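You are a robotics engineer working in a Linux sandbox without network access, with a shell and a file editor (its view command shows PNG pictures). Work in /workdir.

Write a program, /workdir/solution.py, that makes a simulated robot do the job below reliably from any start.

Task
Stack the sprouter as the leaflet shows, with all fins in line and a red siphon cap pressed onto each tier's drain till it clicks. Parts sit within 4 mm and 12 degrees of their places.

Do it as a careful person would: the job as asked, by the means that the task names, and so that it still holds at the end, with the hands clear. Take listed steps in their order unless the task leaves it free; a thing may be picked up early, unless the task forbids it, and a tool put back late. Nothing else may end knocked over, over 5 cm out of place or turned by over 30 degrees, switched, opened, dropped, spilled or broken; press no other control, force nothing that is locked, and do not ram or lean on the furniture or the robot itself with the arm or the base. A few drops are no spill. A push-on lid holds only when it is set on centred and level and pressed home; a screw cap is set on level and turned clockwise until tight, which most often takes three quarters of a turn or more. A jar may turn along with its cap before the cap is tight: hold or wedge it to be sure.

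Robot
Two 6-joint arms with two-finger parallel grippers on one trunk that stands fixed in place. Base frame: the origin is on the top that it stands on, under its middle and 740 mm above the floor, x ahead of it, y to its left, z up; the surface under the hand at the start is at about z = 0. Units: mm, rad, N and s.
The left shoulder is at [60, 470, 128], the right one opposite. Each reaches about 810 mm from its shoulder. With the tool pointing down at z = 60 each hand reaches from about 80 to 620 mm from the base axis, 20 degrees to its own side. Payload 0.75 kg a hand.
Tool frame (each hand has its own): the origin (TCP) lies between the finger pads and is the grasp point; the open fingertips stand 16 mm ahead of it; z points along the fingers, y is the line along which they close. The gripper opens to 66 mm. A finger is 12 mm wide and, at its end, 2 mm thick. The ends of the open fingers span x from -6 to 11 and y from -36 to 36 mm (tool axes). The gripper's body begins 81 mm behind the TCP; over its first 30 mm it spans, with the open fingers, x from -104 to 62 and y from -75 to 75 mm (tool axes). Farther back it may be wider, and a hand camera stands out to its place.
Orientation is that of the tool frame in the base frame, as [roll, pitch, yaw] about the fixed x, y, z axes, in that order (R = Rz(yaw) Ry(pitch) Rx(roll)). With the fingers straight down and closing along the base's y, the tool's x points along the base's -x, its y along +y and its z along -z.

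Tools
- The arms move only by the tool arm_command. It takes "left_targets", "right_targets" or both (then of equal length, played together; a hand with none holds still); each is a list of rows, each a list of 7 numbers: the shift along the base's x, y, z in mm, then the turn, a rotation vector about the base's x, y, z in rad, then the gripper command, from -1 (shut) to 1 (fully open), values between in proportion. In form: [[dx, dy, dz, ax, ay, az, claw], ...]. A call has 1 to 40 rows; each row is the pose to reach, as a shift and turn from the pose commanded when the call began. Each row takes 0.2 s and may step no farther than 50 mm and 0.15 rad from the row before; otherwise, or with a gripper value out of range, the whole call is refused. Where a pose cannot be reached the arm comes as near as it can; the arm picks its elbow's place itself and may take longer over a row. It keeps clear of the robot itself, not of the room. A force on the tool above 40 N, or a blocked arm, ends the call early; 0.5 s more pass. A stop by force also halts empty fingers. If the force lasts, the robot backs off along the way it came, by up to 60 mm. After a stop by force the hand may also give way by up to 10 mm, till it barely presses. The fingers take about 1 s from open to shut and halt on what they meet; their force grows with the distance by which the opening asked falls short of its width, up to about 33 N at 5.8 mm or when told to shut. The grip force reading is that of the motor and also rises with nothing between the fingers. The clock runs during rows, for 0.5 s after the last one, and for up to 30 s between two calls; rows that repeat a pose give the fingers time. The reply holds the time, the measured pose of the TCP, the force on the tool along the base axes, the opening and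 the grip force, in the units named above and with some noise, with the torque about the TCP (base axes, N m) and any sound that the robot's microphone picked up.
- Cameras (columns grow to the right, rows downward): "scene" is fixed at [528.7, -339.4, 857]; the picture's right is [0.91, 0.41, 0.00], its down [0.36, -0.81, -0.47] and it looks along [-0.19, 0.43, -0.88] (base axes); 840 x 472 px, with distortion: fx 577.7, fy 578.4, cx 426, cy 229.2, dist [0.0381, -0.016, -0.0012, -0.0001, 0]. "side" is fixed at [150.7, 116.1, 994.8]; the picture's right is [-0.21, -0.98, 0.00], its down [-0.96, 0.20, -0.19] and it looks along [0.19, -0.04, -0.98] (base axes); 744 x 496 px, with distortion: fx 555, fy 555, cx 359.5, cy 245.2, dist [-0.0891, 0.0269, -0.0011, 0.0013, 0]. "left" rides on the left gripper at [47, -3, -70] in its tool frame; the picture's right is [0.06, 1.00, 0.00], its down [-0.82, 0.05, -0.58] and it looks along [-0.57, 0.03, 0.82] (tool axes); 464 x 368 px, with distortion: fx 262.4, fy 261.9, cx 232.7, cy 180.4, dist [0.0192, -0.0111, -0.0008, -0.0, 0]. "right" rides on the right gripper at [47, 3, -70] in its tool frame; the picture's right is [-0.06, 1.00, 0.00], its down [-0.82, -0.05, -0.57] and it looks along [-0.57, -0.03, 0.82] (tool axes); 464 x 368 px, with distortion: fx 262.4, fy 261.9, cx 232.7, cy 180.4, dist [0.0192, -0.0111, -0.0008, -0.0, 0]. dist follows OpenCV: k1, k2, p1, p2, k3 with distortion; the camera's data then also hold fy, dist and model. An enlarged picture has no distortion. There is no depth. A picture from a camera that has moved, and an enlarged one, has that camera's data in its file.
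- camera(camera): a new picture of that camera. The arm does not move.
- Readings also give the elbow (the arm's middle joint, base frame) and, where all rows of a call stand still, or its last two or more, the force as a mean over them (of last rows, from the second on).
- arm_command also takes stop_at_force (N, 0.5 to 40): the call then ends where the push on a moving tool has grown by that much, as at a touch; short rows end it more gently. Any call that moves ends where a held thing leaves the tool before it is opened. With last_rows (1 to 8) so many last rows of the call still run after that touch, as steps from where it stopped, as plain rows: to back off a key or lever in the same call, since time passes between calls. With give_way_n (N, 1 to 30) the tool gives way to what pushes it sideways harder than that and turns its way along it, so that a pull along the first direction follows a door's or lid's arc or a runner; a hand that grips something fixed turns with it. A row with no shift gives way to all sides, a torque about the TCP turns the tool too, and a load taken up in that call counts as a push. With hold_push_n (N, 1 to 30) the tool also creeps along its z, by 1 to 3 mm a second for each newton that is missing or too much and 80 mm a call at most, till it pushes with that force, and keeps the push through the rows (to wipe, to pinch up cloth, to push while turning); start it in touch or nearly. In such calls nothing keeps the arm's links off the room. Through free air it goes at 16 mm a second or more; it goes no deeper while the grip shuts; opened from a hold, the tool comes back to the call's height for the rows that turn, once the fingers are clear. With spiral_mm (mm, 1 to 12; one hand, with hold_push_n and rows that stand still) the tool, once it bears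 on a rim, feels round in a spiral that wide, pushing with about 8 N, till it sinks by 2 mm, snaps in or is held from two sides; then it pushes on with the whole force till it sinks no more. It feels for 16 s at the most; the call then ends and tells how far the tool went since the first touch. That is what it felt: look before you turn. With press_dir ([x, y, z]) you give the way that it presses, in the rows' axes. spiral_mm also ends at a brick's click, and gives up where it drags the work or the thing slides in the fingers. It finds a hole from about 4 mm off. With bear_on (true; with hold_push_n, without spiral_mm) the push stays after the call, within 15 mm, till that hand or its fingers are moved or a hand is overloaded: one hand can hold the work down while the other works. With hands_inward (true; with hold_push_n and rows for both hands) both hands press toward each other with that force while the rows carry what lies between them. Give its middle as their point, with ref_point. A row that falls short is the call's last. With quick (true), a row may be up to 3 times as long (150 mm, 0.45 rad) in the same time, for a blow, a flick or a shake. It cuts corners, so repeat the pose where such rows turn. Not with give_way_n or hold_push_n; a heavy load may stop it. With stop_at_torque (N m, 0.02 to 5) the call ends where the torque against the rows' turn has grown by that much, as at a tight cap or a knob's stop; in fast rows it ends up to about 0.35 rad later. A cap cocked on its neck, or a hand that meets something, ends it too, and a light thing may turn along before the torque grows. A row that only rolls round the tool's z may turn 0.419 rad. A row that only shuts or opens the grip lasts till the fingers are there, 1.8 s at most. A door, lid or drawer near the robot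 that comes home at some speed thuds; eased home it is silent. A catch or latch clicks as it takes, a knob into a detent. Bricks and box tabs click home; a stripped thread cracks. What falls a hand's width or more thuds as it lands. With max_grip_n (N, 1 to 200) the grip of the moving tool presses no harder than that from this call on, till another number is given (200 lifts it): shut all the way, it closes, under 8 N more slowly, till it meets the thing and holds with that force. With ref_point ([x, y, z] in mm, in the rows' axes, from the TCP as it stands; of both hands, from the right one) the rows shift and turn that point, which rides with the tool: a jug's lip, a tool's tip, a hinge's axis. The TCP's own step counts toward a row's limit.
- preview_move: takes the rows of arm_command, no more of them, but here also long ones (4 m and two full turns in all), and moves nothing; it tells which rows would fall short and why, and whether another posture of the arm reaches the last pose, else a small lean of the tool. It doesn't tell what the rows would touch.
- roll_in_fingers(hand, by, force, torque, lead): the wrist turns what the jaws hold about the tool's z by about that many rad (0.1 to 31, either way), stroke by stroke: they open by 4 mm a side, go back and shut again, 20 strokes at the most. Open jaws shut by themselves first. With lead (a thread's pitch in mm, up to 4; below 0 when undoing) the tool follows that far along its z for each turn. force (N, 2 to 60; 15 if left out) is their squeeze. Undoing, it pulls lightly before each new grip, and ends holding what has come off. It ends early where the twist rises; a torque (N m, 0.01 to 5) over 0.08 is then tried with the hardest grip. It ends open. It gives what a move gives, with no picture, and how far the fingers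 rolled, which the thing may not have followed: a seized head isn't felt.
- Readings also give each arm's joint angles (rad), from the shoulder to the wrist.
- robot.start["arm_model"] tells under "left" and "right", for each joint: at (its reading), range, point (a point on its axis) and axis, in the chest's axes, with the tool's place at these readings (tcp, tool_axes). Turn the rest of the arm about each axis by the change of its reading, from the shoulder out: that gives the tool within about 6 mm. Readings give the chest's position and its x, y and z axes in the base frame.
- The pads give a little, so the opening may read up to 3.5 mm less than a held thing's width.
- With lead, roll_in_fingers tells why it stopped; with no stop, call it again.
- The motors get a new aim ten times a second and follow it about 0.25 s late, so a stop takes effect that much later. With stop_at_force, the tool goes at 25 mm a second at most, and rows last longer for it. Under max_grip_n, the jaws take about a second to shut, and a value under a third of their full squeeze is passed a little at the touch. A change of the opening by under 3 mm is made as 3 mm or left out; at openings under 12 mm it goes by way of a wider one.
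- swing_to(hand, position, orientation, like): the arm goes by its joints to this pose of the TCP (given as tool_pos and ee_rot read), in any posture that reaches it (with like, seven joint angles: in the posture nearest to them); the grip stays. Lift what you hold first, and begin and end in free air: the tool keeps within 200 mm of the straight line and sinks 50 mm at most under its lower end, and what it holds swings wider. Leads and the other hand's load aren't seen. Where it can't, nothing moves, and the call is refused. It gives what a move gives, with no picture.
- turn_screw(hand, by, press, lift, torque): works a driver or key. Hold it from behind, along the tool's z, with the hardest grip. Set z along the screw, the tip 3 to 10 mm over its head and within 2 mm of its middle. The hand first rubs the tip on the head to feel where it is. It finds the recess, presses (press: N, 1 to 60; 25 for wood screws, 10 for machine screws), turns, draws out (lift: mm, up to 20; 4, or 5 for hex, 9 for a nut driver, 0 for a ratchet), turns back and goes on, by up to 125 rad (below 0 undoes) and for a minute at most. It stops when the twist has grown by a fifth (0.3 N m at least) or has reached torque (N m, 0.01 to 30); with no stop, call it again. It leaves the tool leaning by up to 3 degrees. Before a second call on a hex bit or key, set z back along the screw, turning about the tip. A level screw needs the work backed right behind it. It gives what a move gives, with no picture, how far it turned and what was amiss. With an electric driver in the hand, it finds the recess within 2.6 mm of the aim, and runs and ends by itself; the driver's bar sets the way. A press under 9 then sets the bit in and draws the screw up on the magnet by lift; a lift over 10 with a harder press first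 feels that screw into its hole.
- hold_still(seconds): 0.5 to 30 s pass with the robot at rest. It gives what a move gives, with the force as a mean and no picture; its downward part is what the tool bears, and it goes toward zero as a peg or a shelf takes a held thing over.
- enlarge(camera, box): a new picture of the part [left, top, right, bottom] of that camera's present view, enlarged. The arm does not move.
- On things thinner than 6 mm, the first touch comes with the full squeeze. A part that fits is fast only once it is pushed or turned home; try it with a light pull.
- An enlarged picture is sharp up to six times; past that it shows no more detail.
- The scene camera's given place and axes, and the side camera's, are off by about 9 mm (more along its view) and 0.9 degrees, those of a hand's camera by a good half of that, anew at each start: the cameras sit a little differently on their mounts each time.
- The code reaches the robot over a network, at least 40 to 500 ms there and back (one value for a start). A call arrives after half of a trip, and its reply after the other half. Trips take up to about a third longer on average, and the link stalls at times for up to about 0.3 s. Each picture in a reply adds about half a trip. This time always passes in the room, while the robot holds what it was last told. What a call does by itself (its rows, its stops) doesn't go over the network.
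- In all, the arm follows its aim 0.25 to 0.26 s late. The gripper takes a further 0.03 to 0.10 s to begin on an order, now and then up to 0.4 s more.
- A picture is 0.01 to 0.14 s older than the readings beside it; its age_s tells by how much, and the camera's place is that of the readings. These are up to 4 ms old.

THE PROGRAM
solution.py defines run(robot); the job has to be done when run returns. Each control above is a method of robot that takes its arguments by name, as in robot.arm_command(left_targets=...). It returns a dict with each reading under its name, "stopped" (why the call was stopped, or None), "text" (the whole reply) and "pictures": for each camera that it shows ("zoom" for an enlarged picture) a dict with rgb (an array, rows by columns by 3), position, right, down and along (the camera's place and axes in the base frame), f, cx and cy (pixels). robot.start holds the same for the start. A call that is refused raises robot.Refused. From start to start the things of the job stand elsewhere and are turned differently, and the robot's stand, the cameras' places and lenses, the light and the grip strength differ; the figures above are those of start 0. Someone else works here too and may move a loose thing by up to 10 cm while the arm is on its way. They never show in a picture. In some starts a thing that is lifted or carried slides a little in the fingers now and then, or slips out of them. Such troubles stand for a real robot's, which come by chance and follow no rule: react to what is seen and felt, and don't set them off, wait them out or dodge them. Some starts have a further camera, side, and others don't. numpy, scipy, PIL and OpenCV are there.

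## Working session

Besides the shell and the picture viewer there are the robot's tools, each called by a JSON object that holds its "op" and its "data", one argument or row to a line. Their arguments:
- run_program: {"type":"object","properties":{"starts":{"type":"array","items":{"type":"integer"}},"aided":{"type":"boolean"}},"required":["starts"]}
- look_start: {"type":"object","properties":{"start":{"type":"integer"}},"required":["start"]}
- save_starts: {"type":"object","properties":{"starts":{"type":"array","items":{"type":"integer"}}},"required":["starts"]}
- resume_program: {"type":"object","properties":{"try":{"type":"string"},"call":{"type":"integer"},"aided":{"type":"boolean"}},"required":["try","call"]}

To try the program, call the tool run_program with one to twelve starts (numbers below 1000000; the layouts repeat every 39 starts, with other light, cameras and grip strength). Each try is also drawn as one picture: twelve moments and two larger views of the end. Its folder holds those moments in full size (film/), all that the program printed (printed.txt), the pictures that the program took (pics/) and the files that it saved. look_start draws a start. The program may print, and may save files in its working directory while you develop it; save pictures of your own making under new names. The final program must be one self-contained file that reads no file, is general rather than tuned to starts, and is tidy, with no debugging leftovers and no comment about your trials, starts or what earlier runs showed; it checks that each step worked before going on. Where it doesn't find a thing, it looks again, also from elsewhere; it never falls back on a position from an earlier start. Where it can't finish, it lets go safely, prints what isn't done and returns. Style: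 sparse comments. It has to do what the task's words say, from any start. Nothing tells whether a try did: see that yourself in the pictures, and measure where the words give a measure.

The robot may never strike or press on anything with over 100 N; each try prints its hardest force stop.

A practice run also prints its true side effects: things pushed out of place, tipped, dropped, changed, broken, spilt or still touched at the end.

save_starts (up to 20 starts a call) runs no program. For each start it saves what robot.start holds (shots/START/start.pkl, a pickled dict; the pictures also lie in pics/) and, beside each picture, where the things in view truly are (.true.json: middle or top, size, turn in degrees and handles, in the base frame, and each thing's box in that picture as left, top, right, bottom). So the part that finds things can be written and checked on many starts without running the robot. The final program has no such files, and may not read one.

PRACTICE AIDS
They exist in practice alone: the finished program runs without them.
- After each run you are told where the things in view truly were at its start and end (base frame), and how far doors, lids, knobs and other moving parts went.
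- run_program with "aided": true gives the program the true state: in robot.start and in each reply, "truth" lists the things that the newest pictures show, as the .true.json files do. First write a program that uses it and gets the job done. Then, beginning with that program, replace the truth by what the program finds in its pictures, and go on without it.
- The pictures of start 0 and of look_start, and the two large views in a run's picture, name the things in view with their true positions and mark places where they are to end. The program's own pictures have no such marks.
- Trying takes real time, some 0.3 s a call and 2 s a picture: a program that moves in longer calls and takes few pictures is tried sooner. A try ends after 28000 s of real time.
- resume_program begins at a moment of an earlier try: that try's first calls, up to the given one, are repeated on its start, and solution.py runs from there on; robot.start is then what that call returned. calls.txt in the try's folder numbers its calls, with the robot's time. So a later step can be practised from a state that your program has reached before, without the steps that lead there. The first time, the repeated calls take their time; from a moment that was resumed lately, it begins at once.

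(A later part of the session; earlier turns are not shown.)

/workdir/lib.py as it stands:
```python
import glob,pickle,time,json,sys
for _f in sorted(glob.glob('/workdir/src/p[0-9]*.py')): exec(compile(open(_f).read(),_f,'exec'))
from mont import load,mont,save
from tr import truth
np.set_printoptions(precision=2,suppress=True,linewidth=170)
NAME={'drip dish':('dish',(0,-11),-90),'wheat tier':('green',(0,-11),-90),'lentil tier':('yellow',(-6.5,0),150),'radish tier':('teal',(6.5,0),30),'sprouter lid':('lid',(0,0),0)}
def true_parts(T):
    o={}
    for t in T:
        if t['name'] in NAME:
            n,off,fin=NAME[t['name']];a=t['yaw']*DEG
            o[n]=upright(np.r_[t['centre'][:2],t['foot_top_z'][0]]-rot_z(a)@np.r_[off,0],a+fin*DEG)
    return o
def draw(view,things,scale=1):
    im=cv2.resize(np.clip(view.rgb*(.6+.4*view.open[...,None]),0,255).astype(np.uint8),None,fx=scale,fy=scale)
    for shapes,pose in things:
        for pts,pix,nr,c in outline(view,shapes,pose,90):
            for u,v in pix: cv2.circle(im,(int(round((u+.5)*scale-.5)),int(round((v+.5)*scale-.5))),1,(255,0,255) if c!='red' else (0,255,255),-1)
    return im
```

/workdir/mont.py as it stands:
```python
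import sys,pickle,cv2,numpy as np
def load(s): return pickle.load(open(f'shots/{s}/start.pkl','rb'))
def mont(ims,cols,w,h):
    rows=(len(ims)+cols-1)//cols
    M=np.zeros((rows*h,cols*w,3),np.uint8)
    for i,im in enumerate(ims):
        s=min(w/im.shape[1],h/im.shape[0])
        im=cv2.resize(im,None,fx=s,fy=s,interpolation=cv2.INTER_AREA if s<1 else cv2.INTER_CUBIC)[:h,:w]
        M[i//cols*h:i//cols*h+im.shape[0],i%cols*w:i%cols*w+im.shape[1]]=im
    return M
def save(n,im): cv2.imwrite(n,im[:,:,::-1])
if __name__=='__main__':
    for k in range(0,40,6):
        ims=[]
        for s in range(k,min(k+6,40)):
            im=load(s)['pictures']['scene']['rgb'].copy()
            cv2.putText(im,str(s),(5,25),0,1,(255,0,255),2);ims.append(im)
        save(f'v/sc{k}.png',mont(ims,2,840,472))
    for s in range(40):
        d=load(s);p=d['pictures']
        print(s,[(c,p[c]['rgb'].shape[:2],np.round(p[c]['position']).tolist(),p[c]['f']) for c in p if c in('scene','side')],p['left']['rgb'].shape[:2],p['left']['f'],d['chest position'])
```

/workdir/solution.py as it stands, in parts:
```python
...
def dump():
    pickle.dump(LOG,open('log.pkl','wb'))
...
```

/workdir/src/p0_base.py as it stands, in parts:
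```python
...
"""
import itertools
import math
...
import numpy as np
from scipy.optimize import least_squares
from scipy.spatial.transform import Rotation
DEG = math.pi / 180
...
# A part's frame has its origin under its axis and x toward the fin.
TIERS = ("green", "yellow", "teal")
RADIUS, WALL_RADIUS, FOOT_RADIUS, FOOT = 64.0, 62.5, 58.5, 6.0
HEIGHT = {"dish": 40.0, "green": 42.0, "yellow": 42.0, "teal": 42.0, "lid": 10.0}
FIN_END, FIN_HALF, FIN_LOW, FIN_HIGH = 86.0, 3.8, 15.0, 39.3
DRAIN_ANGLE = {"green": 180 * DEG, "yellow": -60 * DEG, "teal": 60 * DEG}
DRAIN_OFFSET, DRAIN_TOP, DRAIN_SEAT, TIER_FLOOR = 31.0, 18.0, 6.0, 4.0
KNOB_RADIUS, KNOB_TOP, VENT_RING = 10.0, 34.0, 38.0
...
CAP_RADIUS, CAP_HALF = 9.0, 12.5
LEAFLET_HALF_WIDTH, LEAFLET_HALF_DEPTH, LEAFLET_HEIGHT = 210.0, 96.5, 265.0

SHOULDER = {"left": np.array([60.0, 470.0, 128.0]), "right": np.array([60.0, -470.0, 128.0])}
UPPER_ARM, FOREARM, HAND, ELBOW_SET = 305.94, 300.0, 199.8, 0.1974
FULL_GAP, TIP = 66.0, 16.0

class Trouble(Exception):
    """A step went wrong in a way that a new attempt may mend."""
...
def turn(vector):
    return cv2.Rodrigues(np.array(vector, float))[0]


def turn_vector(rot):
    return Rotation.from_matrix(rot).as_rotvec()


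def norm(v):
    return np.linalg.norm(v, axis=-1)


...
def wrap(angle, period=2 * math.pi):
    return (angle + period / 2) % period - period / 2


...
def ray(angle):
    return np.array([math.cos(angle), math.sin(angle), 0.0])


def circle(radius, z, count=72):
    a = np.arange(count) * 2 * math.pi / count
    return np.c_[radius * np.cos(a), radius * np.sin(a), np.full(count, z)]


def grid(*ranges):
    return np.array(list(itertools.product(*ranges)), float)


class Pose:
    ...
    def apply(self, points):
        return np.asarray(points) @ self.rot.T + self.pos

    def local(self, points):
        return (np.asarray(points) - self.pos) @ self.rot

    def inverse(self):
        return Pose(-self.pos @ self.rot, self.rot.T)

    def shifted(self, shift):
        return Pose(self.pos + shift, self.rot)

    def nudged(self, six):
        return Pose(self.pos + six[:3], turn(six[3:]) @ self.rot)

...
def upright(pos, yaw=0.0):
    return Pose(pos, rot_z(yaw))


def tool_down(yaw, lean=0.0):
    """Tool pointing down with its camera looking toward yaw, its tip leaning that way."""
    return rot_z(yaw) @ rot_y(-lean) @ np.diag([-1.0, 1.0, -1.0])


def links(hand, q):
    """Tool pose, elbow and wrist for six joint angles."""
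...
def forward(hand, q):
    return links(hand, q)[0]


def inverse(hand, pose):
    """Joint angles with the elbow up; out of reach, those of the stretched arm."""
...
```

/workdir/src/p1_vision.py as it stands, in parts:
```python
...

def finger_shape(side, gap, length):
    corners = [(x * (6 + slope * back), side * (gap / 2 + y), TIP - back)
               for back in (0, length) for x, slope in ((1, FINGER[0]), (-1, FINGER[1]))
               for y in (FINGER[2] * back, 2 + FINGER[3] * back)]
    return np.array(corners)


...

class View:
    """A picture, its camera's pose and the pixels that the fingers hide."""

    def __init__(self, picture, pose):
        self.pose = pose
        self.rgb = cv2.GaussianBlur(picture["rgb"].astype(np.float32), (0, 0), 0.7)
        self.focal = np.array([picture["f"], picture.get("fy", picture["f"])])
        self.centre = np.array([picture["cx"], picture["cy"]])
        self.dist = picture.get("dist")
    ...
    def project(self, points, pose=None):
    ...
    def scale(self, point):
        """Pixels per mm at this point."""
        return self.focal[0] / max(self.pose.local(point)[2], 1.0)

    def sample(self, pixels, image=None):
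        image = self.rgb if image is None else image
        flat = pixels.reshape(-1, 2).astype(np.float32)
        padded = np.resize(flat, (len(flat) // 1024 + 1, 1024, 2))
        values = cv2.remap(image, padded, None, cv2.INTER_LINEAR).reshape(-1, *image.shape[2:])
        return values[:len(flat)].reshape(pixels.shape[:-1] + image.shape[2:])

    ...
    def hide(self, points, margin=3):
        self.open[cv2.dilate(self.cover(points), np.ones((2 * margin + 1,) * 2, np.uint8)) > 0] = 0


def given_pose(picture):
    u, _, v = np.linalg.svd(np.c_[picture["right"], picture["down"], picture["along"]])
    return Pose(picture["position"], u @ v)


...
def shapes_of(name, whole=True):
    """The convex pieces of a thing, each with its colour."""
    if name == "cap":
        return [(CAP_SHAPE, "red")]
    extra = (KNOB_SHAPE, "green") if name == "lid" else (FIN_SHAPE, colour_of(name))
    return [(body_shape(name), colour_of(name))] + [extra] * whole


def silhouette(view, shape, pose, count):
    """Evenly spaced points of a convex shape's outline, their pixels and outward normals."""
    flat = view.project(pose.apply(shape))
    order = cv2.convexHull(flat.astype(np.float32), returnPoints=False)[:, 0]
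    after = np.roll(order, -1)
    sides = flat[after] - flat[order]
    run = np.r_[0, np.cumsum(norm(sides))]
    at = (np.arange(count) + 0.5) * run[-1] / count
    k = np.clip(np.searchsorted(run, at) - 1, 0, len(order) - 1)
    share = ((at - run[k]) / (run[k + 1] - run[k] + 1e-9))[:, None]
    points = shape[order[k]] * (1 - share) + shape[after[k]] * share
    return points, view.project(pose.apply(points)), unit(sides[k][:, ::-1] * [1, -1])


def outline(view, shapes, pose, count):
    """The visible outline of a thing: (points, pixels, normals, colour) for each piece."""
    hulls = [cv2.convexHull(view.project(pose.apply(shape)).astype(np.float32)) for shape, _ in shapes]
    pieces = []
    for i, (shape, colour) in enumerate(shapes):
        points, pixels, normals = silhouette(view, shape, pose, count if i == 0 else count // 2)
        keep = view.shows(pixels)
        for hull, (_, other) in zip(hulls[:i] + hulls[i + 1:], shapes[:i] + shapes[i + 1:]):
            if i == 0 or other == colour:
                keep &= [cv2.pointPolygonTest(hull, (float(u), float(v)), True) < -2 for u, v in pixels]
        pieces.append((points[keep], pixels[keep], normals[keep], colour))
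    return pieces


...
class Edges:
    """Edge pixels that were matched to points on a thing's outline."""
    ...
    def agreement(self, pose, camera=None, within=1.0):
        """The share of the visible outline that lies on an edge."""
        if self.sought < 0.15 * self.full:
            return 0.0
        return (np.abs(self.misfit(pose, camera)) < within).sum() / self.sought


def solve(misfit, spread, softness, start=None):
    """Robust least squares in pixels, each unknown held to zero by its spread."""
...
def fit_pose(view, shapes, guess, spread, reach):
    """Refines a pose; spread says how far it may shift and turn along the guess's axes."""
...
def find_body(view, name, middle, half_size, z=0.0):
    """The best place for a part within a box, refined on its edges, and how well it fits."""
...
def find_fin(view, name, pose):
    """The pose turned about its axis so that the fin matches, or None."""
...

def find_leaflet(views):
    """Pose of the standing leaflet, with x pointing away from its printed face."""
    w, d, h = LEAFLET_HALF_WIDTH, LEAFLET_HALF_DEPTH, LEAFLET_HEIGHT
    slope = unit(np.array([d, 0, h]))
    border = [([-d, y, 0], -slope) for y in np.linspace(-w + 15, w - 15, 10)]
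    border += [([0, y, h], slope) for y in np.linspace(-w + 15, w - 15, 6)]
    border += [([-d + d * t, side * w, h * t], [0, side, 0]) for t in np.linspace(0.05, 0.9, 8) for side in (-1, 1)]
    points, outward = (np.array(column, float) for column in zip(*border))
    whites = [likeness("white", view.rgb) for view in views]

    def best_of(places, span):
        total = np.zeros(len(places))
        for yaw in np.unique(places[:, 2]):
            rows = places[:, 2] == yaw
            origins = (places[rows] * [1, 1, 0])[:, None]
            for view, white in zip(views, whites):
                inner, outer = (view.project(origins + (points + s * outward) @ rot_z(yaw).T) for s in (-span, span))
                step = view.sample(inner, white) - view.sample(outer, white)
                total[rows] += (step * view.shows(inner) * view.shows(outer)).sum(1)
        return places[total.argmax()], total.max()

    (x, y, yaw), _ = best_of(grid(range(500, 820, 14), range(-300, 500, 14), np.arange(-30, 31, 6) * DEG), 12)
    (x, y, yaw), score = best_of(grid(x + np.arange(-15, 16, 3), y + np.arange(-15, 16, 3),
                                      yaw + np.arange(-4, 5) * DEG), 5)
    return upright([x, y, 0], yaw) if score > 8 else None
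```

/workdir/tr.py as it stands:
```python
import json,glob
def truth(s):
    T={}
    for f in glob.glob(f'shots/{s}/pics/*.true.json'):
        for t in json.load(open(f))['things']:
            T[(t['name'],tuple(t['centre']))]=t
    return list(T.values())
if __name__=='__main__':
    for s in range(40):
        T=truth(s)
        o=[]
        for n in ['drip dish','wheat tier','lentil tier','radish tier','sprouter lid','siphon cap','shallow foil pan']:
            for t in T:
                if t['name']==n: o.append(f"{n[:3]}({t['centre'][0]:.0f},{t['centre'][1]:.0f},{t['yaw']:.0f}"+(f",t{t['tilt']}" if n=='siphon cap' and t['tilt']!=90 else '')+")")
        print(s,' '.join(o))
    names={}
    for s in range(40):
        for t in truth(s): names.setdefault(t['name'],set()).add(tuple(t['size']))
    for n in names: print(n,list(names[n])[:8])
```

```bash
cd /workdir; python3 - <<'E'
import re
s=open('src/p1_vision.py').read()
a=s.index('def finger_shape');b=s.index('class View')
s=s[:a]+s[b:]
s=s[:s.index('def find_leaflet')].rstrip()+'\n'
s+='''

def fit_fingers(pictures, mount):
    """Edges of the open fingers, which stand still while the background changes."""
    view = View(dict(pictures[0], rgb=np.percentile([p["rgb"] for p in pictures], 75, axis=0)), mount)
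    shapes = [(finger_shape(side, FULL_GAP, 80), "dark") for side in (-1, 1)]
    points, _, normals = (np.vstack(c) for c in zip(*(silhouette(view, s, Pose(), 900) for s, _ in shapes)))
    tips = points[:, 2] > TIP - 22
    shifts = grid(range(-8, 9, 2), range(-8, 9, 2), range(-18, 19, 3)) @ mount.rot.T
    pixels = view.project(points[tips] - shifts[:, None])
    light = np.log(view.rgb.mean(-1) + 8)
    step = view.sample(pixels + 4 * normals[tips], light) - view.sample(pixels - 4 * normals[tips], light)
    view.pose = mount.shifted(shifts[step.sum(1).argmax()])
    for reach in (6, 4, 2):
        edges = Edges(view, shapes, Pose(), reach, 900)
        edges.rows = edges.rows[edges.rows[:, 2] > TIP - 22]
        view.pose = view.pose.nudged(solve(lambda x: edges.misfit(Pose(), view.pose.nudged(x)),
                                           [5] * 3 + [0.002] * 3, 0.2 * reach))
    return edges
'''
s=s.replace("silhouette(view, shape, pose, count if i == 0 else count // 2)","silhouette(view, shape, pose, count)")
open('src/p1_vision.py','w').write(s)
s=open('src/p0_base.py').read()
s=s.replace("LEAFLET_HALF_WIDTH, LEAFLET_HALF_DEPTH, LEAFLET_HEIGHT = 210.0, 96.5, 265.0\n","")
s=s.replace("FULL_GAP, TIP = 66.0, 16.0","FULL_GAP, TIP, TIP_MIDDLE = 66.0, 16.7, 3.3")
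s=s.replace('TIERS = ("green", "yellow", "teal")','TIERS = ("green", "yellow", "teal")\nPARTS = ("dish", *TIERS, "lid")')
s+='''

def finger_section(side, gap, back):
    """The four corners of a finger, this far behind its tip, in the tool frame."""
    return grid((TIP_MIDDLE + 5 + 0.22 * back, TIP_MIDDLE - 5 - 0.323 * back),
                side * (gap / 2 + np.array([0.081 * back, 1.8 + 0.373 * back])), [TIP - back])


def finger_shape(side, gap, length):
    return np.r_[finger_section(side, gap, 0), finger_section(side, gap, length)]
'''
open('src/p0_base.py','w').write(s)
E
cat > src/p2_arm.py <<'E'


# ---------------------------------------------------------------- keeping clear

# Spheres (x, y, z, radius) round the gripper's rail, cameras and motor.
GRIPPER_BODY = np.array([(0, y, -98, 27) for y in (-52, -26, 0, 26, 52)]
                        + [(50, 0, -74, 16), (40, 0, -98, 18), (-45, 0, -108, 22), (0, 0, -135, 42), (0, 0, -185, 42)]
                        + [(x, y, z, 16) for x, z in ((-80, -101), (-92, -118)) for y in (-13, 13)], float)


@functools.lru_cache(maxsize=None)
def gripper_spheres(gap):
    rows = []
    for side, back in itertools.product((-1, 1), (0, 4, 8, 12, 17, 22, 28, 35, 43, 52, 62, 74)):
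        a, b, c, d = finger_section(side, gap, back)
        for t in np.linspace(0, 1, 4 + back // 8):
            rows += [(*(a + t * (c - a)), 0), (*(b + t * (d - b)), 0)]
    return np.r_[rows, GRIPPER_BODY]


def drain_of(name):
    return DRAIN_OFFSET * ray(DRAIN_ANGLE[name])


def part_distance(name, points, capped=False):
    """Rough distance to a part from points given in its frame."""
    x, y, z = points.T
    r = np.hypot(x, y)
    wall = np.maximum(np.abs(r - WALL_RADIUS) - 1.5, z - HEIGHT[name])
    if name == "lid":
        return np.minimum(np.maximum(r - RADIUS, z - HEIGHT[name]), np.maximum(r - KNOB_RADIUS, z - KNOB_TOP))
    floor = np.maximum(r - RADIUS, z - TIER_FLOOR)
    fin = np.maximum(np.maximum(np.abs(x - 75) - 11, np.abs(y) - FIN_HALF), z - FIN_HIGH)
    nearest = np.minimum(np.minimum(wall, floor), fin)
    if name == "dish":
        return nearest
    aside = norm(points[:, :2] - drain_of(name)[:2])
    radius, top = (CAP_RADIUS, DRAIN_SEAT + 2 * CAP_HALF) if capped else (5, DRAIN_TOP)
    return np.minimum(nearest, np.maximum(aside - radius, z - top))


class Room:
    """Where the parts are, and the patch of table that they show to be free of other things."""

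    def __init__(self):
        self.parts, self.caps, self.capped = {}, [], set()
        self.fence = None

    def fence_in(self):
        rims = np.vstack([pose.apply(circle(RADIUS, 0, 16)) for pose in self.parts.values()])
        self.fence = ConvexHull(rims[:, :2]).equations

    def outside(self, points):
        """How far points lie beyond the parts' patch of table."""
        return (points[..., :2] @ self.fence[:, :2].T + self.fence[:, 2]).max(-1)

    def distance(self, points, skip=()):
        nearest = norm(points[:, :2]) - 45
        for base in SHOULDER.values():
            nearest = np.minimum(nearest, np.maximum(norm(points[:, :2] - base[:2]) - 105, points[:, 2] - 170))
        for name, pose in self.parts.items():
            if name not in skip:
                nearest = np.minimum(nearest, part_distance(name, pose.local(points), name in self.capped))
        for cap in self.caps:
            if not any(cap is s for s in skip):
                p = cap.local(points)
                nearest = np.minimum(nearest, np.maximum(norm(p[:, :2]) - CAP_RADIUS, np.abs(p[:, 2]) - CAP_HALF))
        return nearest


# ---------------------------------------------------------------- one arm

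JOINT_LOW = np.array([-1.9, -1.7, 0.6, -2.9, 0.35, -2.95])
JOINT_HIGH = np.array([1.9, 1.13, 2.95, 2.9, 2.12, 2.95])
FRICTION = np.array([0.3, 0.6, 0.45, 0.2, 0.2, 0.3]) * DEG


def between(a, b, share):
    return Pose(a.pos + share * (b.pos - a.pos), turn(share * turn_vector(b.rot @ a.rot.T)) @ a.rot)


def steps_for(a, b, length, angle):
    return max(1, math.ceil(max(norm(b.pos - a.pos) / length, norm(turn_vector(b.rot @ a.rot.T)) / angle)))


class Arm:
    """Poses and joints here are true ones: the motors' readings plus calibrated offsets."""

    def __init__(self, robot, hand, room):
        self.robot, self.hand, self.room = robot, hand, room
        self.offsets, self.stick, self.friction = np.zeros(6), np.zeros(6), FRICTION.copy()
        self.claw, self.load = 1.0, None
        self.note(robot.start)
        self.aim = self.read
        self.mount = self.given_mount = self.read.inverse() @ given_pose(robot.start["pictures"][hand])

    def note(self, reply):
        self.reply, self.gap = reply, reply[self.hand + "_finger_gap"]
        self.read = Pose(reply[self.hand + "_tool_pos"],
                         Rotation.from_euler("xyz", reply[self.hand + "_ee_rot"]).as_matrix())

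    @property
    def joints(self):
        return inverse(self.hand, self.read) + self.offsets

    @property
    def pose(self):
        return forward(self.hand, self.joints)

    def reach(self, pose, slack=0.0):
        """Joints for a pose, or None if it is near a limit or a singular posture."""
        q = inverse(self.hand, pose)
        return q if np.all((q > JOINT_LOW - slack) & (q < JOINT_HIGH + slack)) else None

    def body(self, q, gap):
        """Centres and radii of spheres round the gripper, its load and the forearm."""
        tool, elbow, wrist = links(self.hand, q)
        spheres = gripper_spheres(round(gap))
        if self.load is not None:
            spheres = np.r_[spheres, self.load]
        forearm = np.linspace(wrist, 0.6 * elbow + 0.4 * wrist, 4)
        return np.r_[tool.apply(spheres[:, :3]), forearm], np.r_[spheres[:, 3], [42] * 4]

    def clearance(self, q, gap, skip=()):
        """Least distance to things, and least height over the table."""
        centres, radii = self.body(q, gap)
        return (self.room.distance(centres, skip) - radii).min(), (centres[:, 2] - radii).min()

    def overhang(self, q, gap):
        """How far the hand stands out toward whatever may rise beyond the parts."""
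        centres, radii = self.body(q, gap)
        far = (centres[:, 0] > 300) & (centres[:, 2] > 25) & (centres[:, 2] - radii < 290)
        return np.max((self.room.outside(centres) + radii - 0.3 * centres[:, 2])[far], initial=0.0)

    def send(self, aims, **options):
        """Plays poses of the motors' own frame; returns why the call ended early, if it did."""
        rows = [[float(v) for v in (*(a.pos - self.aim.pos), *turn_vector(a.rot @ self.aim.rot.T), self.claw)]
                for a in aims]
        self.note(self.robot.arm_command(**{self.hand + "_targets": rows}, **options))
        cut = self.reply["stopped"] or next((key for key in self.reply if "out of reach" in key), None)
        self.aim = self.read if cut else aims[-1]
        if cut:
            self.stick = np.zeros(6)
        return cut

    def follow(self, path, stride=35.0, free=True):
        """Runs through joint waypoints, leading each joint by its friction."""
        q, stick, aims = self.joints, self.stick, []
        for goal in path:
            stick = np.where(np.abs(goal - q) > 0.06 * DEG, np.sign(goal - q) * self.friction, stick)
            count = math.ceil(max(np.abs(goal - q) @ [600, 600, 450, 200, 200, 0] / 3 / stride, 1))
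            while True:
                poses = [forward(self.hand, p - self.offsets + stick) for p in np.linspace(q, goal, count + 1)]
                if all(steps_for(a, b, stride, stride / 320) == 1 for a, b in zip(poses, poses[1:])):
                    break
                count += 1 + count // 8
            aims += poses[1:]
            q = goal
        aims.append(aims[-1])
        for first in range(0, len(aims), 18):
            cut = self.send(aims[first:first + 18])
            if cut:
                raise Trouble(f"the {self.hand} arm stopped: {cut}")
        self.stick = stick
        if free:
            self.aim = forward(self.hand, self.joints - self.offsets + stick)

    def straight(self, start, *goals):
        """Joint waypoints along straight lines through poses, or None."""
        path = [self.reach(start, 0.07)]
        for a, b in zip((start, *goals), goals):
            count = steps_for(a, b, 25, 0.1)
            path += [self.reach(between(a, b, k / count), 0.07) for k in range(1, count + 1)]
        if any(q is None for q in path) or np.abs(np.diff(path, axis=0)).max() > 0.6:
            return None
        return path[1:]

    def slide(self, *goals, stride=25.0, free=True):
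        path = self.straight(self.pose, *goals)
        if path is None:
            raise Trouble(f"the {self.hand} arm cannot go straight there")
        self.follow(path, stride, free)

    def settle(self, goal, within=0.7):
        """Goes straight to a pose and works off what friction and weight leave."""
        for _ in range(6):
            self.slide(goal)
            if steps_for(self.pose, goal, within, 0.5 * DEG) == 1:
                break

    def is_clear(self, path, margin=15.0, skip=()):
        for a, b in zip(path, path[1:]):
            for q in np.linspace(a, b, 2 + int(np.abs(b - a) @ [30, 30, 22, 10, 10, 7]))[1:]:
                things, table = self.clearance(q, self.gap, skip)
                if things < margin or table < 55:
                    return False
        return True

    def travel(self, goal):
        """Goes to a joint posture, by way of a higher one if need be."""
        start = self.joints
        random = np.random.default_rng(0)
        for attempt in range(150):
            via = (start + goal) / 2
            if attempt:
                via += random.normal(0, [0.2, 0.2, 0.2, 0.3, 0.3, 0.3]) - [0, min(0.03 * attempt, 0.5), 0, 0, 0, 0]
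                via = np.clip(via, JOINT_LOW, JOINT_HIGH)
            limit = max(self.overhang(start, self.gap), self.overhang(goal, self.gap)) + 10 + attempt / 3
            ways = np.r_[np.linspace(start, via, 6), np.linspace(via, goal, 6)]
            if max(self.overhang(q, self.gap) for q in ways) < limit and self.is_clear([start, via, goal], 10):
                return self.follow([via, goal])
        raise Trouble(f"the {self.hand} arm finds no clear way")

    def park(self):
        self.travel(inverse(self.hand, Pose(SHOULDER[self.hand] + [190, 0, 130], tool_down(0))))

    def grip(self, gap, **options):
        self.claw = 2 * gap / FULL_GAP - 1
        self.send([self.aim] * 3, **options)

    def view_of(self, picture):
        q = inverse(self.hand, given_pose(picture) @ self.given_mount.inverse())
        tool = forward(self.hand, q + self.offsets)
        view = View(picture, tool @ self.mount)
        view.tool = tool
        for side in (-1, 1):
            view.hide(tool.apply(finger_shape(side, self.gap, 80)), round(view.focal[0] / 90))
        return view

    def look(self):
        return self.view_of(self.robot.camera(camera=self.hand)["pictures"][self.hand])

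    def zoom(self, view, point, half):
        """An enlarged view of what lies within half mm of a point in the present view."""
        size = np.array(view.open.shape[::-1])
        span = np.clip(half * view.scale(point) / size[1], 1 / 12, 0.5) * size
        middle = np.clip(view.project(point), span, size - span)
        box = [int(v) for v in np.r_[middle - span, middle + span]]
        return self.view_of(self.robot.enlarge(camera=self.hand, box=box)["pictures"]["zoom"])

    def vantage(self, point, yaw, lean, distance):
        """The tool pose from which the camera sees a point clear of the fingers."""
        rot = tool_down(yaw, lean)
        return Pose(point - rot @ (self.mount.pos + distance * np.array([-0.36, 0, 0.933])), rot)
E
cat > src/p3_calib.py <<'E'


# ---------------------------------------------------------------- calibration

WORK_MIDDLE, WORK_HALF = np.array([340.0, 130.0, 0.0]), (300, 430)


def sightings(view):
    found = {name: find_body(view, name, WORK_MIDDLE, WORK_HALF) for name in PARTS}
    return {name: hit for name, hit in found.items() if hit[1] > 0.45}


def consensus(seen):
    """For each part, the place on which most of its sightings agree."""
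    places = {}
    for name in PARTS:
        hits = [found[name] for found in seen if name in found]
        votes = [[q ** 2 * (norm(other.pos - pose.pos) < 50) for other, q in hits] for pose, _ in hits]
        if hits:
            middle = np.average([pose.pos for pose, _ in hits], 0, max(votes, key=sum))
            places[name] = upright(middle * [1, 1, 0])
    return places


def varied_postures(arm, count):
    """Postures that look at the parts and differ from each other as much as they can."""
    random, options = np.random.default_rng(1), []
    points = [pose.pos for pose in arm.room.parts.values()]
    while len(options) < 150:
        a, b = random.integers(len(points), size=2)
        point = 0.7 * points[a] + 0.3 * points[b] + random.normal(0, 25, 3) * [1, 1, 0]
        q = arm.reach(arm.vantage(point, random.uniform(-math.pi, math.pi), random.uniform(-30, 25) * DEG,
                                  random.uniform(260, 340)))
        if q is not None and q[4] > 0.55 and abs(q[3]) < 1.4 and arm.overhang(q, FULL_GAP) == 0:
            things, table = arm.clearance(q, FULL_GAP)
            options += [q] * (things > 60 and table > 120)
    chosen = [options[0]]
    while len(chosen) < count:
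        chosen.append(max(options, key=lambda q: norm((q - np.array(chosen)) * [2, 2, 1.5, 1, 1.5, 0.5]).min()))
    return sorted(chosen, key=lambda q: q[5])


def adjust(arm, pictures, readings):
    """Fits joint offsets, the camera's mount and the parts' places to all pictures at once."""
    mounts = [read.inverse() @ given_pose(picture) for read, picture in zip(readings, pictures)]
    arm.given_mount = functools.reduce(lambda mean, k: between(mean, mounts[k], 1 / (k + 1)),
                                       range(len(mounts)), mounts[0])
    arm.offsets = np.zeros(6)
    fingers = fit_fingers(pictures, arm.given_mount)
    arm.mount = first_mount = fingers.view.pose
    views = [arm.view_of(picture) for picture in pictures]
    postures = [inverse(arm.hand, view.tool) for view in views]
    seen = [sightings(view) for view in views]
    places = consensus(seen)
    names = list(places)

    def state(x):
        return (x[:6], first_mount.nudged(x[6:12]),
                {name: places[name].shifted([*shift, 0]) for name, shift in zip(names, x[12:].reshape(-1, 2))})

    def misfit(x):
        offsets, mount, parts = state(x)
        cameras = [forward(arm.hand, q + offsets) @ mount for q in postures]
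        drift = np.mean([forward(arm.hand, q + offsets).pos - forward(arm.hand, q).pos for q in postures], 0)
        return np.concatenate([drift / 8, fingers.misfit(Pose(), mount)]
                              + [edges.misfit(parts[name], cameras[k]) for k, name, edges in matches])

    spread = [0.02] * 6 + [3] * 3 + [0.003] * 3 + [20] * 2 * len(names)
    matches = [(k, name, Edges(views[k], shapes_of(name, False), pose, 2)) for k, found in enumerate(seen)
               for name, (pose, _) in found.items() if norm(pose.pos - places[name].pos) < 50]
    x = None
    for softness in (10, 3, 1):
        x = solve(misfit, spread, softness, x)
    for reach in (4, 2, 2):
        arm.offsets, arm.mount, parts = state(x)
        views = [arm.view_of(picture) for picture in pictures]
        matches = [(k, name, Edges(view, shapes_of(name, False), parts[name], reach))
                   for k, view in enumerate(views) for name in names]
        matches = [(k, name, edges) for k, name, edges in matches if edges.agreement(parts[name], within=reach) > 0.5]
        x = solve(misfit, spread, 0.2 * reach, x)
    arm.offsets, arm.mount, parts = state(x)
    good = [(k, name) for k, name, edges in matches if edges.agreement(parts[name]) > 0.45]
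    arm.room.parts.update({name: parts[name] for _, name in good})
    return len({k for k, _ in good})


def calibrate(arm):
    pictures, readings = [], []
    for q in varied_postures(arm, 9):
        arm.travel(q)
        pictures.append(arm.robot.camera(camera=arm.hand)["pictures"][arm.hand])
        readings.append(arm.read)
    return adjust(arm, pictures, readings)
E
sed -i 's/^import itertools/import functools\nimport itertools/; s/^from scipy.optimize import least_squares/from scipy.spatial import ConvexHull/' src/p0_base.py
cat > t2.py <<'E'
from lib import *
class Rb: pass
for s in (3,10,28):
  L=pickle.load(open(f'runs/006_start{s}/log.pkl','rb'));T=true_parts(truth(s))
  for h in('left','right'):
    rb=Rb();rb.start=L[0][1];A=Arm(rb,h,Room());P=[];Rd=[]
    for t,r in L:
        if t=='move':A.note(r)
        if t=='pic'+h:P.append(r['pictures'][h]);Rd.append(A.read)
    k=len(P)//9
    for sl in(slice(0,None,k),slice(1,None,k)):
        t=time.time();A.room.parts={};n=adjust(A,P[sl][:9],Rd[sl][:9])
        m=A.given_mount.inverse()@A.mount
        print(s,h,n,A.offsets/DEG,m.pos,turn_vector(m.rot)/DEG,' '.join(n[0]+str((p.pos-T[n].pos)[:2].round(1)) for n,p in A.room.parts.items()),round(time.time()-t))
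E
python3 t2.py
```

```text
3 left 9 [ 0.5  -0.15 -0.05 -1.68  0.05 -1.58] [-2.66  0.49  1.25] [-0.25  0.53  0.08] d[-0.  -2.1] y[ 0.6 -2.3] t[ 0.3 -1.6] l[ 0.7 -2.9] g[ 1.  -2.7] 9
3 left 9 [ 0.45 -0.21  0.03 -1.7   0.07 -1.67] [-2.65  0.39  1.3 ] [-0.28  0.49  0.1 ] d[-0.8 -2. ] g[ 0.1 -2.4] y[-0.3 -1.8] t[-0.5 -1.6] l[ 0.  -2.9] 8
3 right 8 [ 0.82  0.1   0.15 -3.47 -0.32 -2.59] [3.74 4.65 5.38] [-0.08  0.19  0.3 ] d[ 2.7 -3.4] g[ 2.9 -3.7] y[ 3.4 -4.4] t[ 3.8 -1.6] l[ 2.5 -5.3] 8
3 right 9 [ 0.67  0.27  0.02 -3.46 -0.28 -2.75] [3.91 4.4  5.2 ] [-0.21  0.07  0.27] d[ 4.3 -3.6] g[ 4.2 -3.7] y[ 5.  -4.5] l[ 3.8 -5.5] t[ 5.1 -1.8] 8
10 left 9 [-0.26 -0.02 -0.22  0.76 -0.77  1.18] [1.63 3.47 1.41] [-0.11  0.03 -0.04] d[4.9 0.3] y[4.6 0. ] t[4.  0.6] l[4.9 0.2] g[3.9 2.1] 10
10 left 9 [ 0.1  -0.11 -0.05  0.72 -0.81  1.11] [1.84 3.46 1.6 ] [-0.14 -0.03 -0.03] d[6.5 2.3] y[5.3 3.9] t[4.3 2.3] l[7.1 3.8] g[9.7 3.4] 10
10 right 9 [-0.37 -0.25  0.53  1.27 -0.24  0.44] [0.69 0.88 0.25] [-0.24 -0.54  0.59] d[-1.4  0.9] g[-1.8  1.5] y[-2.1  0.8] t[-2.8  2.9] l[-2.  -0.1] 9
10 right 9 [-0.39 -0.08  0.27  1.2  -0.15  0.44] [ 0.8   0.94 -0.01] [-0.23 -0.59  0.58] d[-0.1  1.2] g[-0.6  1.9] y[-0.6  1.2] l[-0.9  0.1] t[-1.   2.8] 9
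28 left 9 [-1.46  0.14 -0.27  3.56  0.18  1.35] [ 2.67 -0.28 -6.67] [ 0.07  0.1  -0.17] d[-0.6  1.5] g[-2.7  1.5] y[-0.4 -0. ] t[0.2 1.3] l[-2.2  0.7] 11
28 left 8 [-1.54  0.26 -0.32  3.53  0.23  1.29] [ 2.66 -0.47 -6.86] [-0.    0.09 -0.18] d[-1.1  1. ] t[-0.3  0.9] l[-2.6  0.2] y[-1.1  0.1] g[-2.8  1.4] 11
28 right 9 [-0.11 -0.21  0.25  0.46 -0.9   0.72] [ 2.67 -1.37  2.5 ] [-0.34 -0.07  0.21] d[2.5 0.9] g[1.6 0.1] y[1.8 0.6] t[1.9 0.8] l[2.4 0.6] 8
28 right 9 [-0.32 -0.29  0.39  0.43 -0.96  0.62] [ 2.88 -1.32  2.41] [-0.32 -0.17  0.25] d[ 4.5 -0.6] g[ 3. -1.] y[ 4.3 -1.3] l[ 3.8 -1.2] t[ 4.5 -0.7] 9
```

```bash
cd /workdir; cat > src/devwrap.py <<'E'


# ---- development only
import pickle, time, traceback
np.set_printoptions(precision=2, suppress=True, linewidth=170)
LOG = []
class Logged:
    def __init__(self, robot):
        self._r = robot; self.start = robot.start; self.Refused = robot.Refused; self.truth = robot.start.get('truth')
        LOG.append(('start', {}, robot.start)); self.n = 0
    def __getattr__(self, name):
        def call(**kw):
            r = getattr(self._r, name)(**kw); self.n += 1
            LOG.append((name, kw, r))
            if r.get('truth') is not None: self.truth = r['truth']
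            return r
        return call
def mark(tag, **kw): LOG.append(('mark', dict(kw, tag=tag), {}))
def flat(p): return None if p is None else np.r_[p.pos, p.yaw / DEG, p.tilt / DEG]
def show_truth(robot, *words):
    robot.camera(camera='scene')
    for t in robot.truth or []:
        if any(w in t['name'] for w in words): print('   T', t['name'], t['centre'], 'yaw', t.get('yaw'), 'tilt', t.get('tilt'), t.get('foot_top_z'))
_run = run
def run(robot):
    r = Logged(robot)
    try: _run(r)
    except Exception: traceback.print_exc(file=__import__('sys').stdout)
    finally:
        print('calls', r.n); pickle.dump(LOG, open('log.pkl', 'wb'))
E
cat > build.sh <<'E'
#!/bin/bash
# build.sh            final program
# build.sh dev [x.py] with logging (and an experiment's run)
cd /workdir
if [ "$1" = dev ]; then cat src/p[0-9]*.py $2 src/devwrap.py > solution.py; else cat src/p[0-9]*.py > solution.py; fi
python3 -m py_compile solution.py && wc -l solution.py
E
chmod +x build.sh
cat > x0.py <<'E'

def setup(robot, hands=('left',)):
    room = Room()
    room.parts = consensus([sightings(View(robot.start['pictures'][c], given_pose(robot.start['pictures'][c]))) for c in ('scene',)])
    room.fence_in()
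    arms = {h: Arm(robot, h, room) for h in SHOULDER}
    for a in arms.values(): a.park()
    p = robot.camera(camera='scene')['pictures']['scene']
    room.parts.update(consensus([sightings(View(p, given_pose(p)))])); room.fence_in()
    for h in hands:
        print('calib', calibrate(arms[h]), arms[h].offsets / DEG, arms[h].mount.pos)
        if h != hands[-1]: arms[h].park()
    room.fence_in()
    return room, arms
def goto_view(arm, point, dist=230, yaws=range(0, 360, 20), leans=(0, 15, 30, -15)):
    opts = []
    for yaw, lean in itertools.product(yaws, leans):
        q = arm.reach(arm.vantage(point, yaw * DEG, lean * DEG, dist))
        if q is not None and min(arm.clearance(q, arm.gap)) > 30 and arm.overhang(q, arm.gap) < 5: opts.append((norm(q - arm.joints) + abs(lean) / 15, q))
    arm.travel(min(opts, key=lambda o: o[0])[1])
def sight(arm, name):
    view = arm.look(); g = arm.room.parts[name]
    pose, q = find_body(view, name, g.pos, (40, 40), g.pos[2])
    if name != 'lid':
        pose = find_fin(view, name, pose)
    pose, q2 = fit_pose(view, shapes_of(name), pose, [2, 2, 2, .003, .003, .05], 3)
    print('sight', name, flat(pose), round(q, 2), round(q2, 2))
    arm.room.parts[name] = pose
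    return pose
def scene_zoom(robot, point, half=130):
    p = robot.start['pictures']['scene']; v = View(p, given_pose(p)); u = v.project(point); k = half * v.scale(point)
    H, W = v.open.shape
    robot.enlarge(camera='scene', box=[int(max(0, u[0] - k * W / H)), int(max(0, u[1] - k)), int(min(W, u[0] + k * W / H)), int(min(H, u[1] + k))])
def err(arm, goal): return np.r_[arm.pose.pos - goal.pos, turn_vector(arm.pose.rot @ goal.rot.T) / DEG]
E
cat x0.py > x1.py; cat >> x1.py <<'E'
def run(robot):
    room, arms = setup(robot); A = arms['left']
    name = 'yellow'
    goto_view(A, room.parts[name].pos + 20 * UP); P = sight(A, name); show_truth(robot, 'lentil')
    for kind in ('wall', 'fin'):
        opts = []
        for a, flip in itertools.product(range(0, 360, 15), (0, 180)):
            if kind == 'wall':
                if abs(wrap(a * DEG)) < .4 or abs(wrap(a * DEG - DRAIN_ANGLE[name])) < .7: continue
                rot = tool_down((a + 90 + flip) * DEG); G = Pose(62.5 * ray(a * DEG) + 36 * UP, rot)
            else:
                if a: continue
                rot = tool_down(flip * DEG); G = Pose(76 * ray(0) + 35 * UP, rot)
            G = P @ G @ Pose([-TIP_MIDDLE, 0, 0]); q = A.reach(G)
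            if q is not None: opts.append((A.overhang(q, 24) + 10 * norm(q - A.joints) - min(A.clearance(q, 24, [name])[0], 15) * 3, G))
        G = min(opts, key=lambda o: o[0])[1]
        A.claw = 2 * 22 / 66 - 1
        A.travel(A.reach(G.shifted(70 * UP)))
        for g in (G.shifted(30 * UP),) * 3 + (G,) * 3:
            A.slide(g); print('  settle', err(A, g))
        A.look(); A.grip(0); print(kind, 'gap', A.gap, A.reply['left_grip_force'], err(A, G)); A.look(); show_truth(robot, 'lentil')
        for _ in range(2):
            A.slide(G.shifted(50 * UP)); print('  lifted', err(A, G.shifted(50 * UP)), A.gap)
        A.look(); show_truth(robot, 'lentil'); scene_zoom(robot, P.pos + 70 * UP)
        robot.hold_still(seconds=10); show_truth(robot, 'lentil')
        A.slide(G.shifted(2 * UP)); A.slide(G); print('  down', err(A, G)); A.grip(22); A.slide(G.shifted(70 * UP)); show_truth(robot, 'lentil')
        A.claw = 1; goto_view(A, room.parts[name].pos + 20 * UP); P = sight(A, name)
E
./build.sh dev x1.py
```

```text
944 solution.py
```

{"op": "run_program", "data": {
  "starts": [3],
  "aided": true
}}

```text
start 3: the program ran to its end; ended at 12 s after 4 calls; force stops 0; side effects: none; picture: runs/009_start3/film.png
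truly, at the start (base frame, mm): drip dish middle [285.0, 129.0, 20.0], turned -91.0 degrees; wheat tier middle [306.0, -78.0, 21.0], turned -69.0 degrees; lentil tier middle [475.0, 194.0, 21.0], turned -40.0 degrees; radish tier middle [261.0, 330.0, 21.0], turned 165.0 degrees; sprouter lid middle [491.0, 20.0, 17.0], turned -90.0 degrees; siphon cap middle [578.0, -151.0, 9.0], turned 20.0 degrees; siphon cap middle [484.0, -135.0, 9.0], turned 169.0 degrees; siphon cap middle [492.0, 323.0, 9.0], turned 116.0 degrees; pineapple cube middle [319.0, -255.0, 25.0], turned -89.0 degrees; carrot stub middle [382.0, -254.0, 19.0], turned -89.0 degrees; cucumber round middle [445.0, -252.0, 24.0], turned -69.0 degrees; pineapple cube middle [318.0, -326.0, 25.0], turned -66.0 degrees; kale floret middle [510.0, -252.0, 23.0], turned -85.0 degrees; carrot stub middle [381.0, -325.0, 19.0], turned -111.0 degrees; shallow foil pan middle [382.0, -325.0, 11.0], turned -90.0 degrees; apple wedge middle [253.0, -326.0, 18.0], turned -108.0 degrees
truly, at the end (base frame, mm): drip dish middle [285.0, 129.0, 20.0], turned -91.0 degrees; wheat tier middle [306.0, -78.0, 21.0], turned -69.0 degrees; lentil tier middle [475.0, 194.0, 21.0], turned -40.0 degrees; radish tier middle [261.0, 330.0, 21.0], turned 165.0 degrees; sprouter lid middle [491.0, 20.0, 17.0], turned -90.0 degrees; siphon cap middle [578.0, -151.0, 9.0], turned 20.0 degrees; siphon cap middle [484.0, -135.0, 9.0], turned 169.0 degrees; siphon cap middle [492.0, 323.0, 9.0], turned 116.0 degrees; apple wedge middle [256.0, -397.0, 18.0], turned -109.0 degrees; pineapple cube middle [316.0, -395.0, 25.0], turned -105.0 degrees; apple wedge middle [253.0, -326.0, 18.0], turned -108.0 degrees; carrot stub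 middle [382.0, -395.0, 19.0], turned -70.0 degrees; pineapple cube middle [318.0, -326.0, 25.0], turned -66.0 degrees; week box middle [324.0, -650.0, 30.0], turned -90.0 degrees; cucumber round middle [445.0, -397.0, 24.0], turned -70.0 degrees; shallow foil pan middle [382.0, -325.0, 11.0], turned -90.0 degrees
Traceback (most recent call last):
  File "solution.py", line 941, in run
    try: _run(r)
         ~~~~^^^
  File "solution.py", line 889, in run
    room, arms = setup(robot); A = arms['left']
                 ~~~~~^^^^^^^
  File "solution.py", line 864, in setup
    print('calib', calibrate(arms[h]), arms[h].offsets / DEG, arms[h].mount.pos)
                   ~~~~~~~~~^^^^^^^^^
  File "solution.py", line 849, in calibrate
    for q in varied_postures(arm, 9):
             ~~~~~~~~~~~~~~~^^^^^^^^
  File "solution.py", line 796, in varied_postures
    options += [q] * (things > 60 and table > 120)
               ~~~~^~~~~~~~~~~~~~~~~~~~~~~~~~~~~~~
TypeError: can't multiply sequence by non-int of type 'numpy.bool'
calls 4
```

```bash
cd /workdir; python3 - <<'E'
s=open('src/p3_calib.py').read()
s=s.replace("            options += [q] * (things > 60 and table > 120)\n","            if things > 60 and table > 120:\n                options.append(q)\n")
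open('src/p3_calib.py','w').write(s)
E
./build.sh dev x1.py
```

```text
945 solution.py
```

{"op": "run_program", "data": {
  "starts": [3],
  "aided": true
}}

```text
start 3: the program ran to its end; ended at 131 s after 80 calls; force stops 0; side effects: none; picture: runs/010_start3/film.png
truly, at the start (base frame, mm): drip dish middle [285.0, 129.0, 20.0], turned -91.0 degrees; wheat tier middle [306.0, -78.0, 21.0], turned -69.0 degrees; lentil tier middle [475.0, 194.0, 21.0], turned -40.0 degrees; radish tier middle [261.0, 330.0, 21.0], turned 165.0 degrees; sprouter lid middle [491.0, 20.0, 17.0], turned -90.0 degrees; siphon cap middle [578.0, -151.0, 9.0], turned 20.0 degrees; siphon cap middle [484.0, -135.0, 9.0], turned 169.0 degrees; siphon cap middle [492.0, 323.0, 9.0], turned 116.0 degrees; pineapple cube middle [319.0, -255.0, 25.0], turned -89.0 degrees; carrot stub middle [382.0, -254.0, 19.0], turned -89.0 degrees; cucumber round middle [445.0, -252.0, 24.0], turned -69.0 degrees; pineapple cube middle [318.0, -326.0, 25.0], turned -66.0 degrees; kale floret middle [510.0, -252.0, 23.0], turned -85.0 degrees; carrot stub middle [381.0, -325.0, 19.0], turned -111.0 degrees; shallow foil pan middle [382.0, -325.0, 11.0], turned -90.0 degrees; apple wedge middle [253.0, -326.0, 18.0], turned -108.0 degrees
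truly, at the end (base frame, mm): drip dish middle [285.0, 129.0, 20.0], turned -91.0 degrees; wheat tier middle [306.0, -78.0, 21.0], turned -69.0 degrees; lentil tier middle [477.0, 191.0, 21.0], turned -39.0 degrees; radish tier middle [261.0, 330.0, 21.0], turned 165.0 degrees; sprouter lid middle [491.0, 20.0, 17.0], turned -90.0 degrees; siphon cap middle [578.0, -151.0, 9.0], turned 20.0 degrees; siphon cap middle [484.0, -135.0, 9.0], turned 169.0 degrees; siphon cap middle [492.0, 323.0, 9.0], turned 116.0 degrees; sprouter leaflet middle [669.0, 100.0, 133.0], turned -90.0 degrees; apple wedge middle [256.0, -397.0, 18.0], turned -109.0 degrees; pineapple cube middle [316.0, -395.0, 25.0], turned -105.0 degrees; apple wedge middle [253.0, -326.0, 18.0], turned -108.0 degrees; carrot stub middle [382.0, -395.0, 19.0], turned -70.0 degrees; pineapple cube middle [318.0, -326.0, 25.0], turned -66.0 degrees; week box middle [324.0, -650.0, 30.0], turned -90.0 degrees; cucumber round middle [445.0, -397.0, 24.0], turned -70.0 degrees
calib 8 [ 0.21 -0.24  0.06 -1.63  0.06 -1.64] [ 45.99  -5.59 -68.97]
sight yellow [478.99 186.44   0.72 110.16   0.43] 0.86 0.76
   T lentil tier [475.0, 194.0, 21.0] yaw -40.0 tilt 0 [0.0, 42.0]
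  settle [ 1.07  1.92  0.19 -0.13 -0.3   0.55]
  settle [-0.64 -0.18  0.11 -0.04  0.08 -0.44]
  settle [ 0.05  0.63 -0.02  0.17 -0.14  0.08]
  settle [-0.92  0.02 -0.29 -0.1  -0.01  0.1 ]
  settle [ 0.07  0.62 -0.21  0.19 -0.05 -0.59]
  settle [-0.62 -1.39  0.54 -0.3   0.23  0.32]
wall gap 1.7 32.8 [-0.42 -1.68  0.44 -0.37  0.09  0.66]
   T lentil tier [475.0, 192.0, 21.0] yaw -39.0 tilt 0 [0.0, 42.0]
  lifted [ 1.31 -1.16 -4.01  0.44  0.31 -0.04] 2.0
  lifted [ 2.02  2.03 -1.09 -0.15  0.05  0.04] 1.7
   T lentil tier [477.0, 196.0, 65.0] yaw -39.0 tilt 1 [42.0, 89.0]
   T lentil tier [477.0, 196.0, 67.0] yaw -39.0 tilt 2 [43.0, 90.0]
  down [-1.24 -1.08  4.22 -0.33 -0.09 -0.31]
   T lentil tier [475.0, 193.0, 21.0] yaw -40.0 tilt 0 [0.0, 42.0]
sight yellow [479.09 185.87   1.01 110.63   0.35] 0.88 0.86
  settle [-1.81  0.14  1.29 -0.3  -0.03  0.55]
  settle [-0.34  1.33 -0.15  0.39  0.19 -0.44]
  settle [ 0.59 -0.65 -0.52 -0.17 -0.23  0.38]
  settle [-0.53 -0.15  0.5  -0.08  0.3   0.09]
  settle [-0.14  1.37 -1.14  0.32  0.   -0.25]
  settle [ 1.57 -0.22  0.88 -0.09 -0.36  0.38]
fin gap 7.1 33.3 [ 1.88 -1.52  1.81 -0.45 -0.36  0.56]
   T lentil tier [478.0, 192.0, 21.0] yaw -39.0 tilt 0 [0.0, 42.0]
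  lifted [-0.43 -0.45 -1.72  0.07  0.54 -0.35] 7.1
  lifted [-0.23  0.57 -0.15  0.06 -0.13 -0.05] 7.1
   T lentil tier [475.0, 194.0, 69.0] yaw -40.0 tilt 1 [47.0, 91.0]
   T lentil tier [475.0, 194.0, 70.0] yaw -39.0 tilt 1 [48.0, 92.0]
  down [ 1.25 -1.66  1.6  -0.02  0.26 -0.32]
   T lentil tier [477.0, 191.0, 21.0] yaw -39.0 tilt 0 [0.0, 42.0]
sight yellow [480.31 184.27   1.93 111.     0.26] 0.88 0.79
calls 80
```

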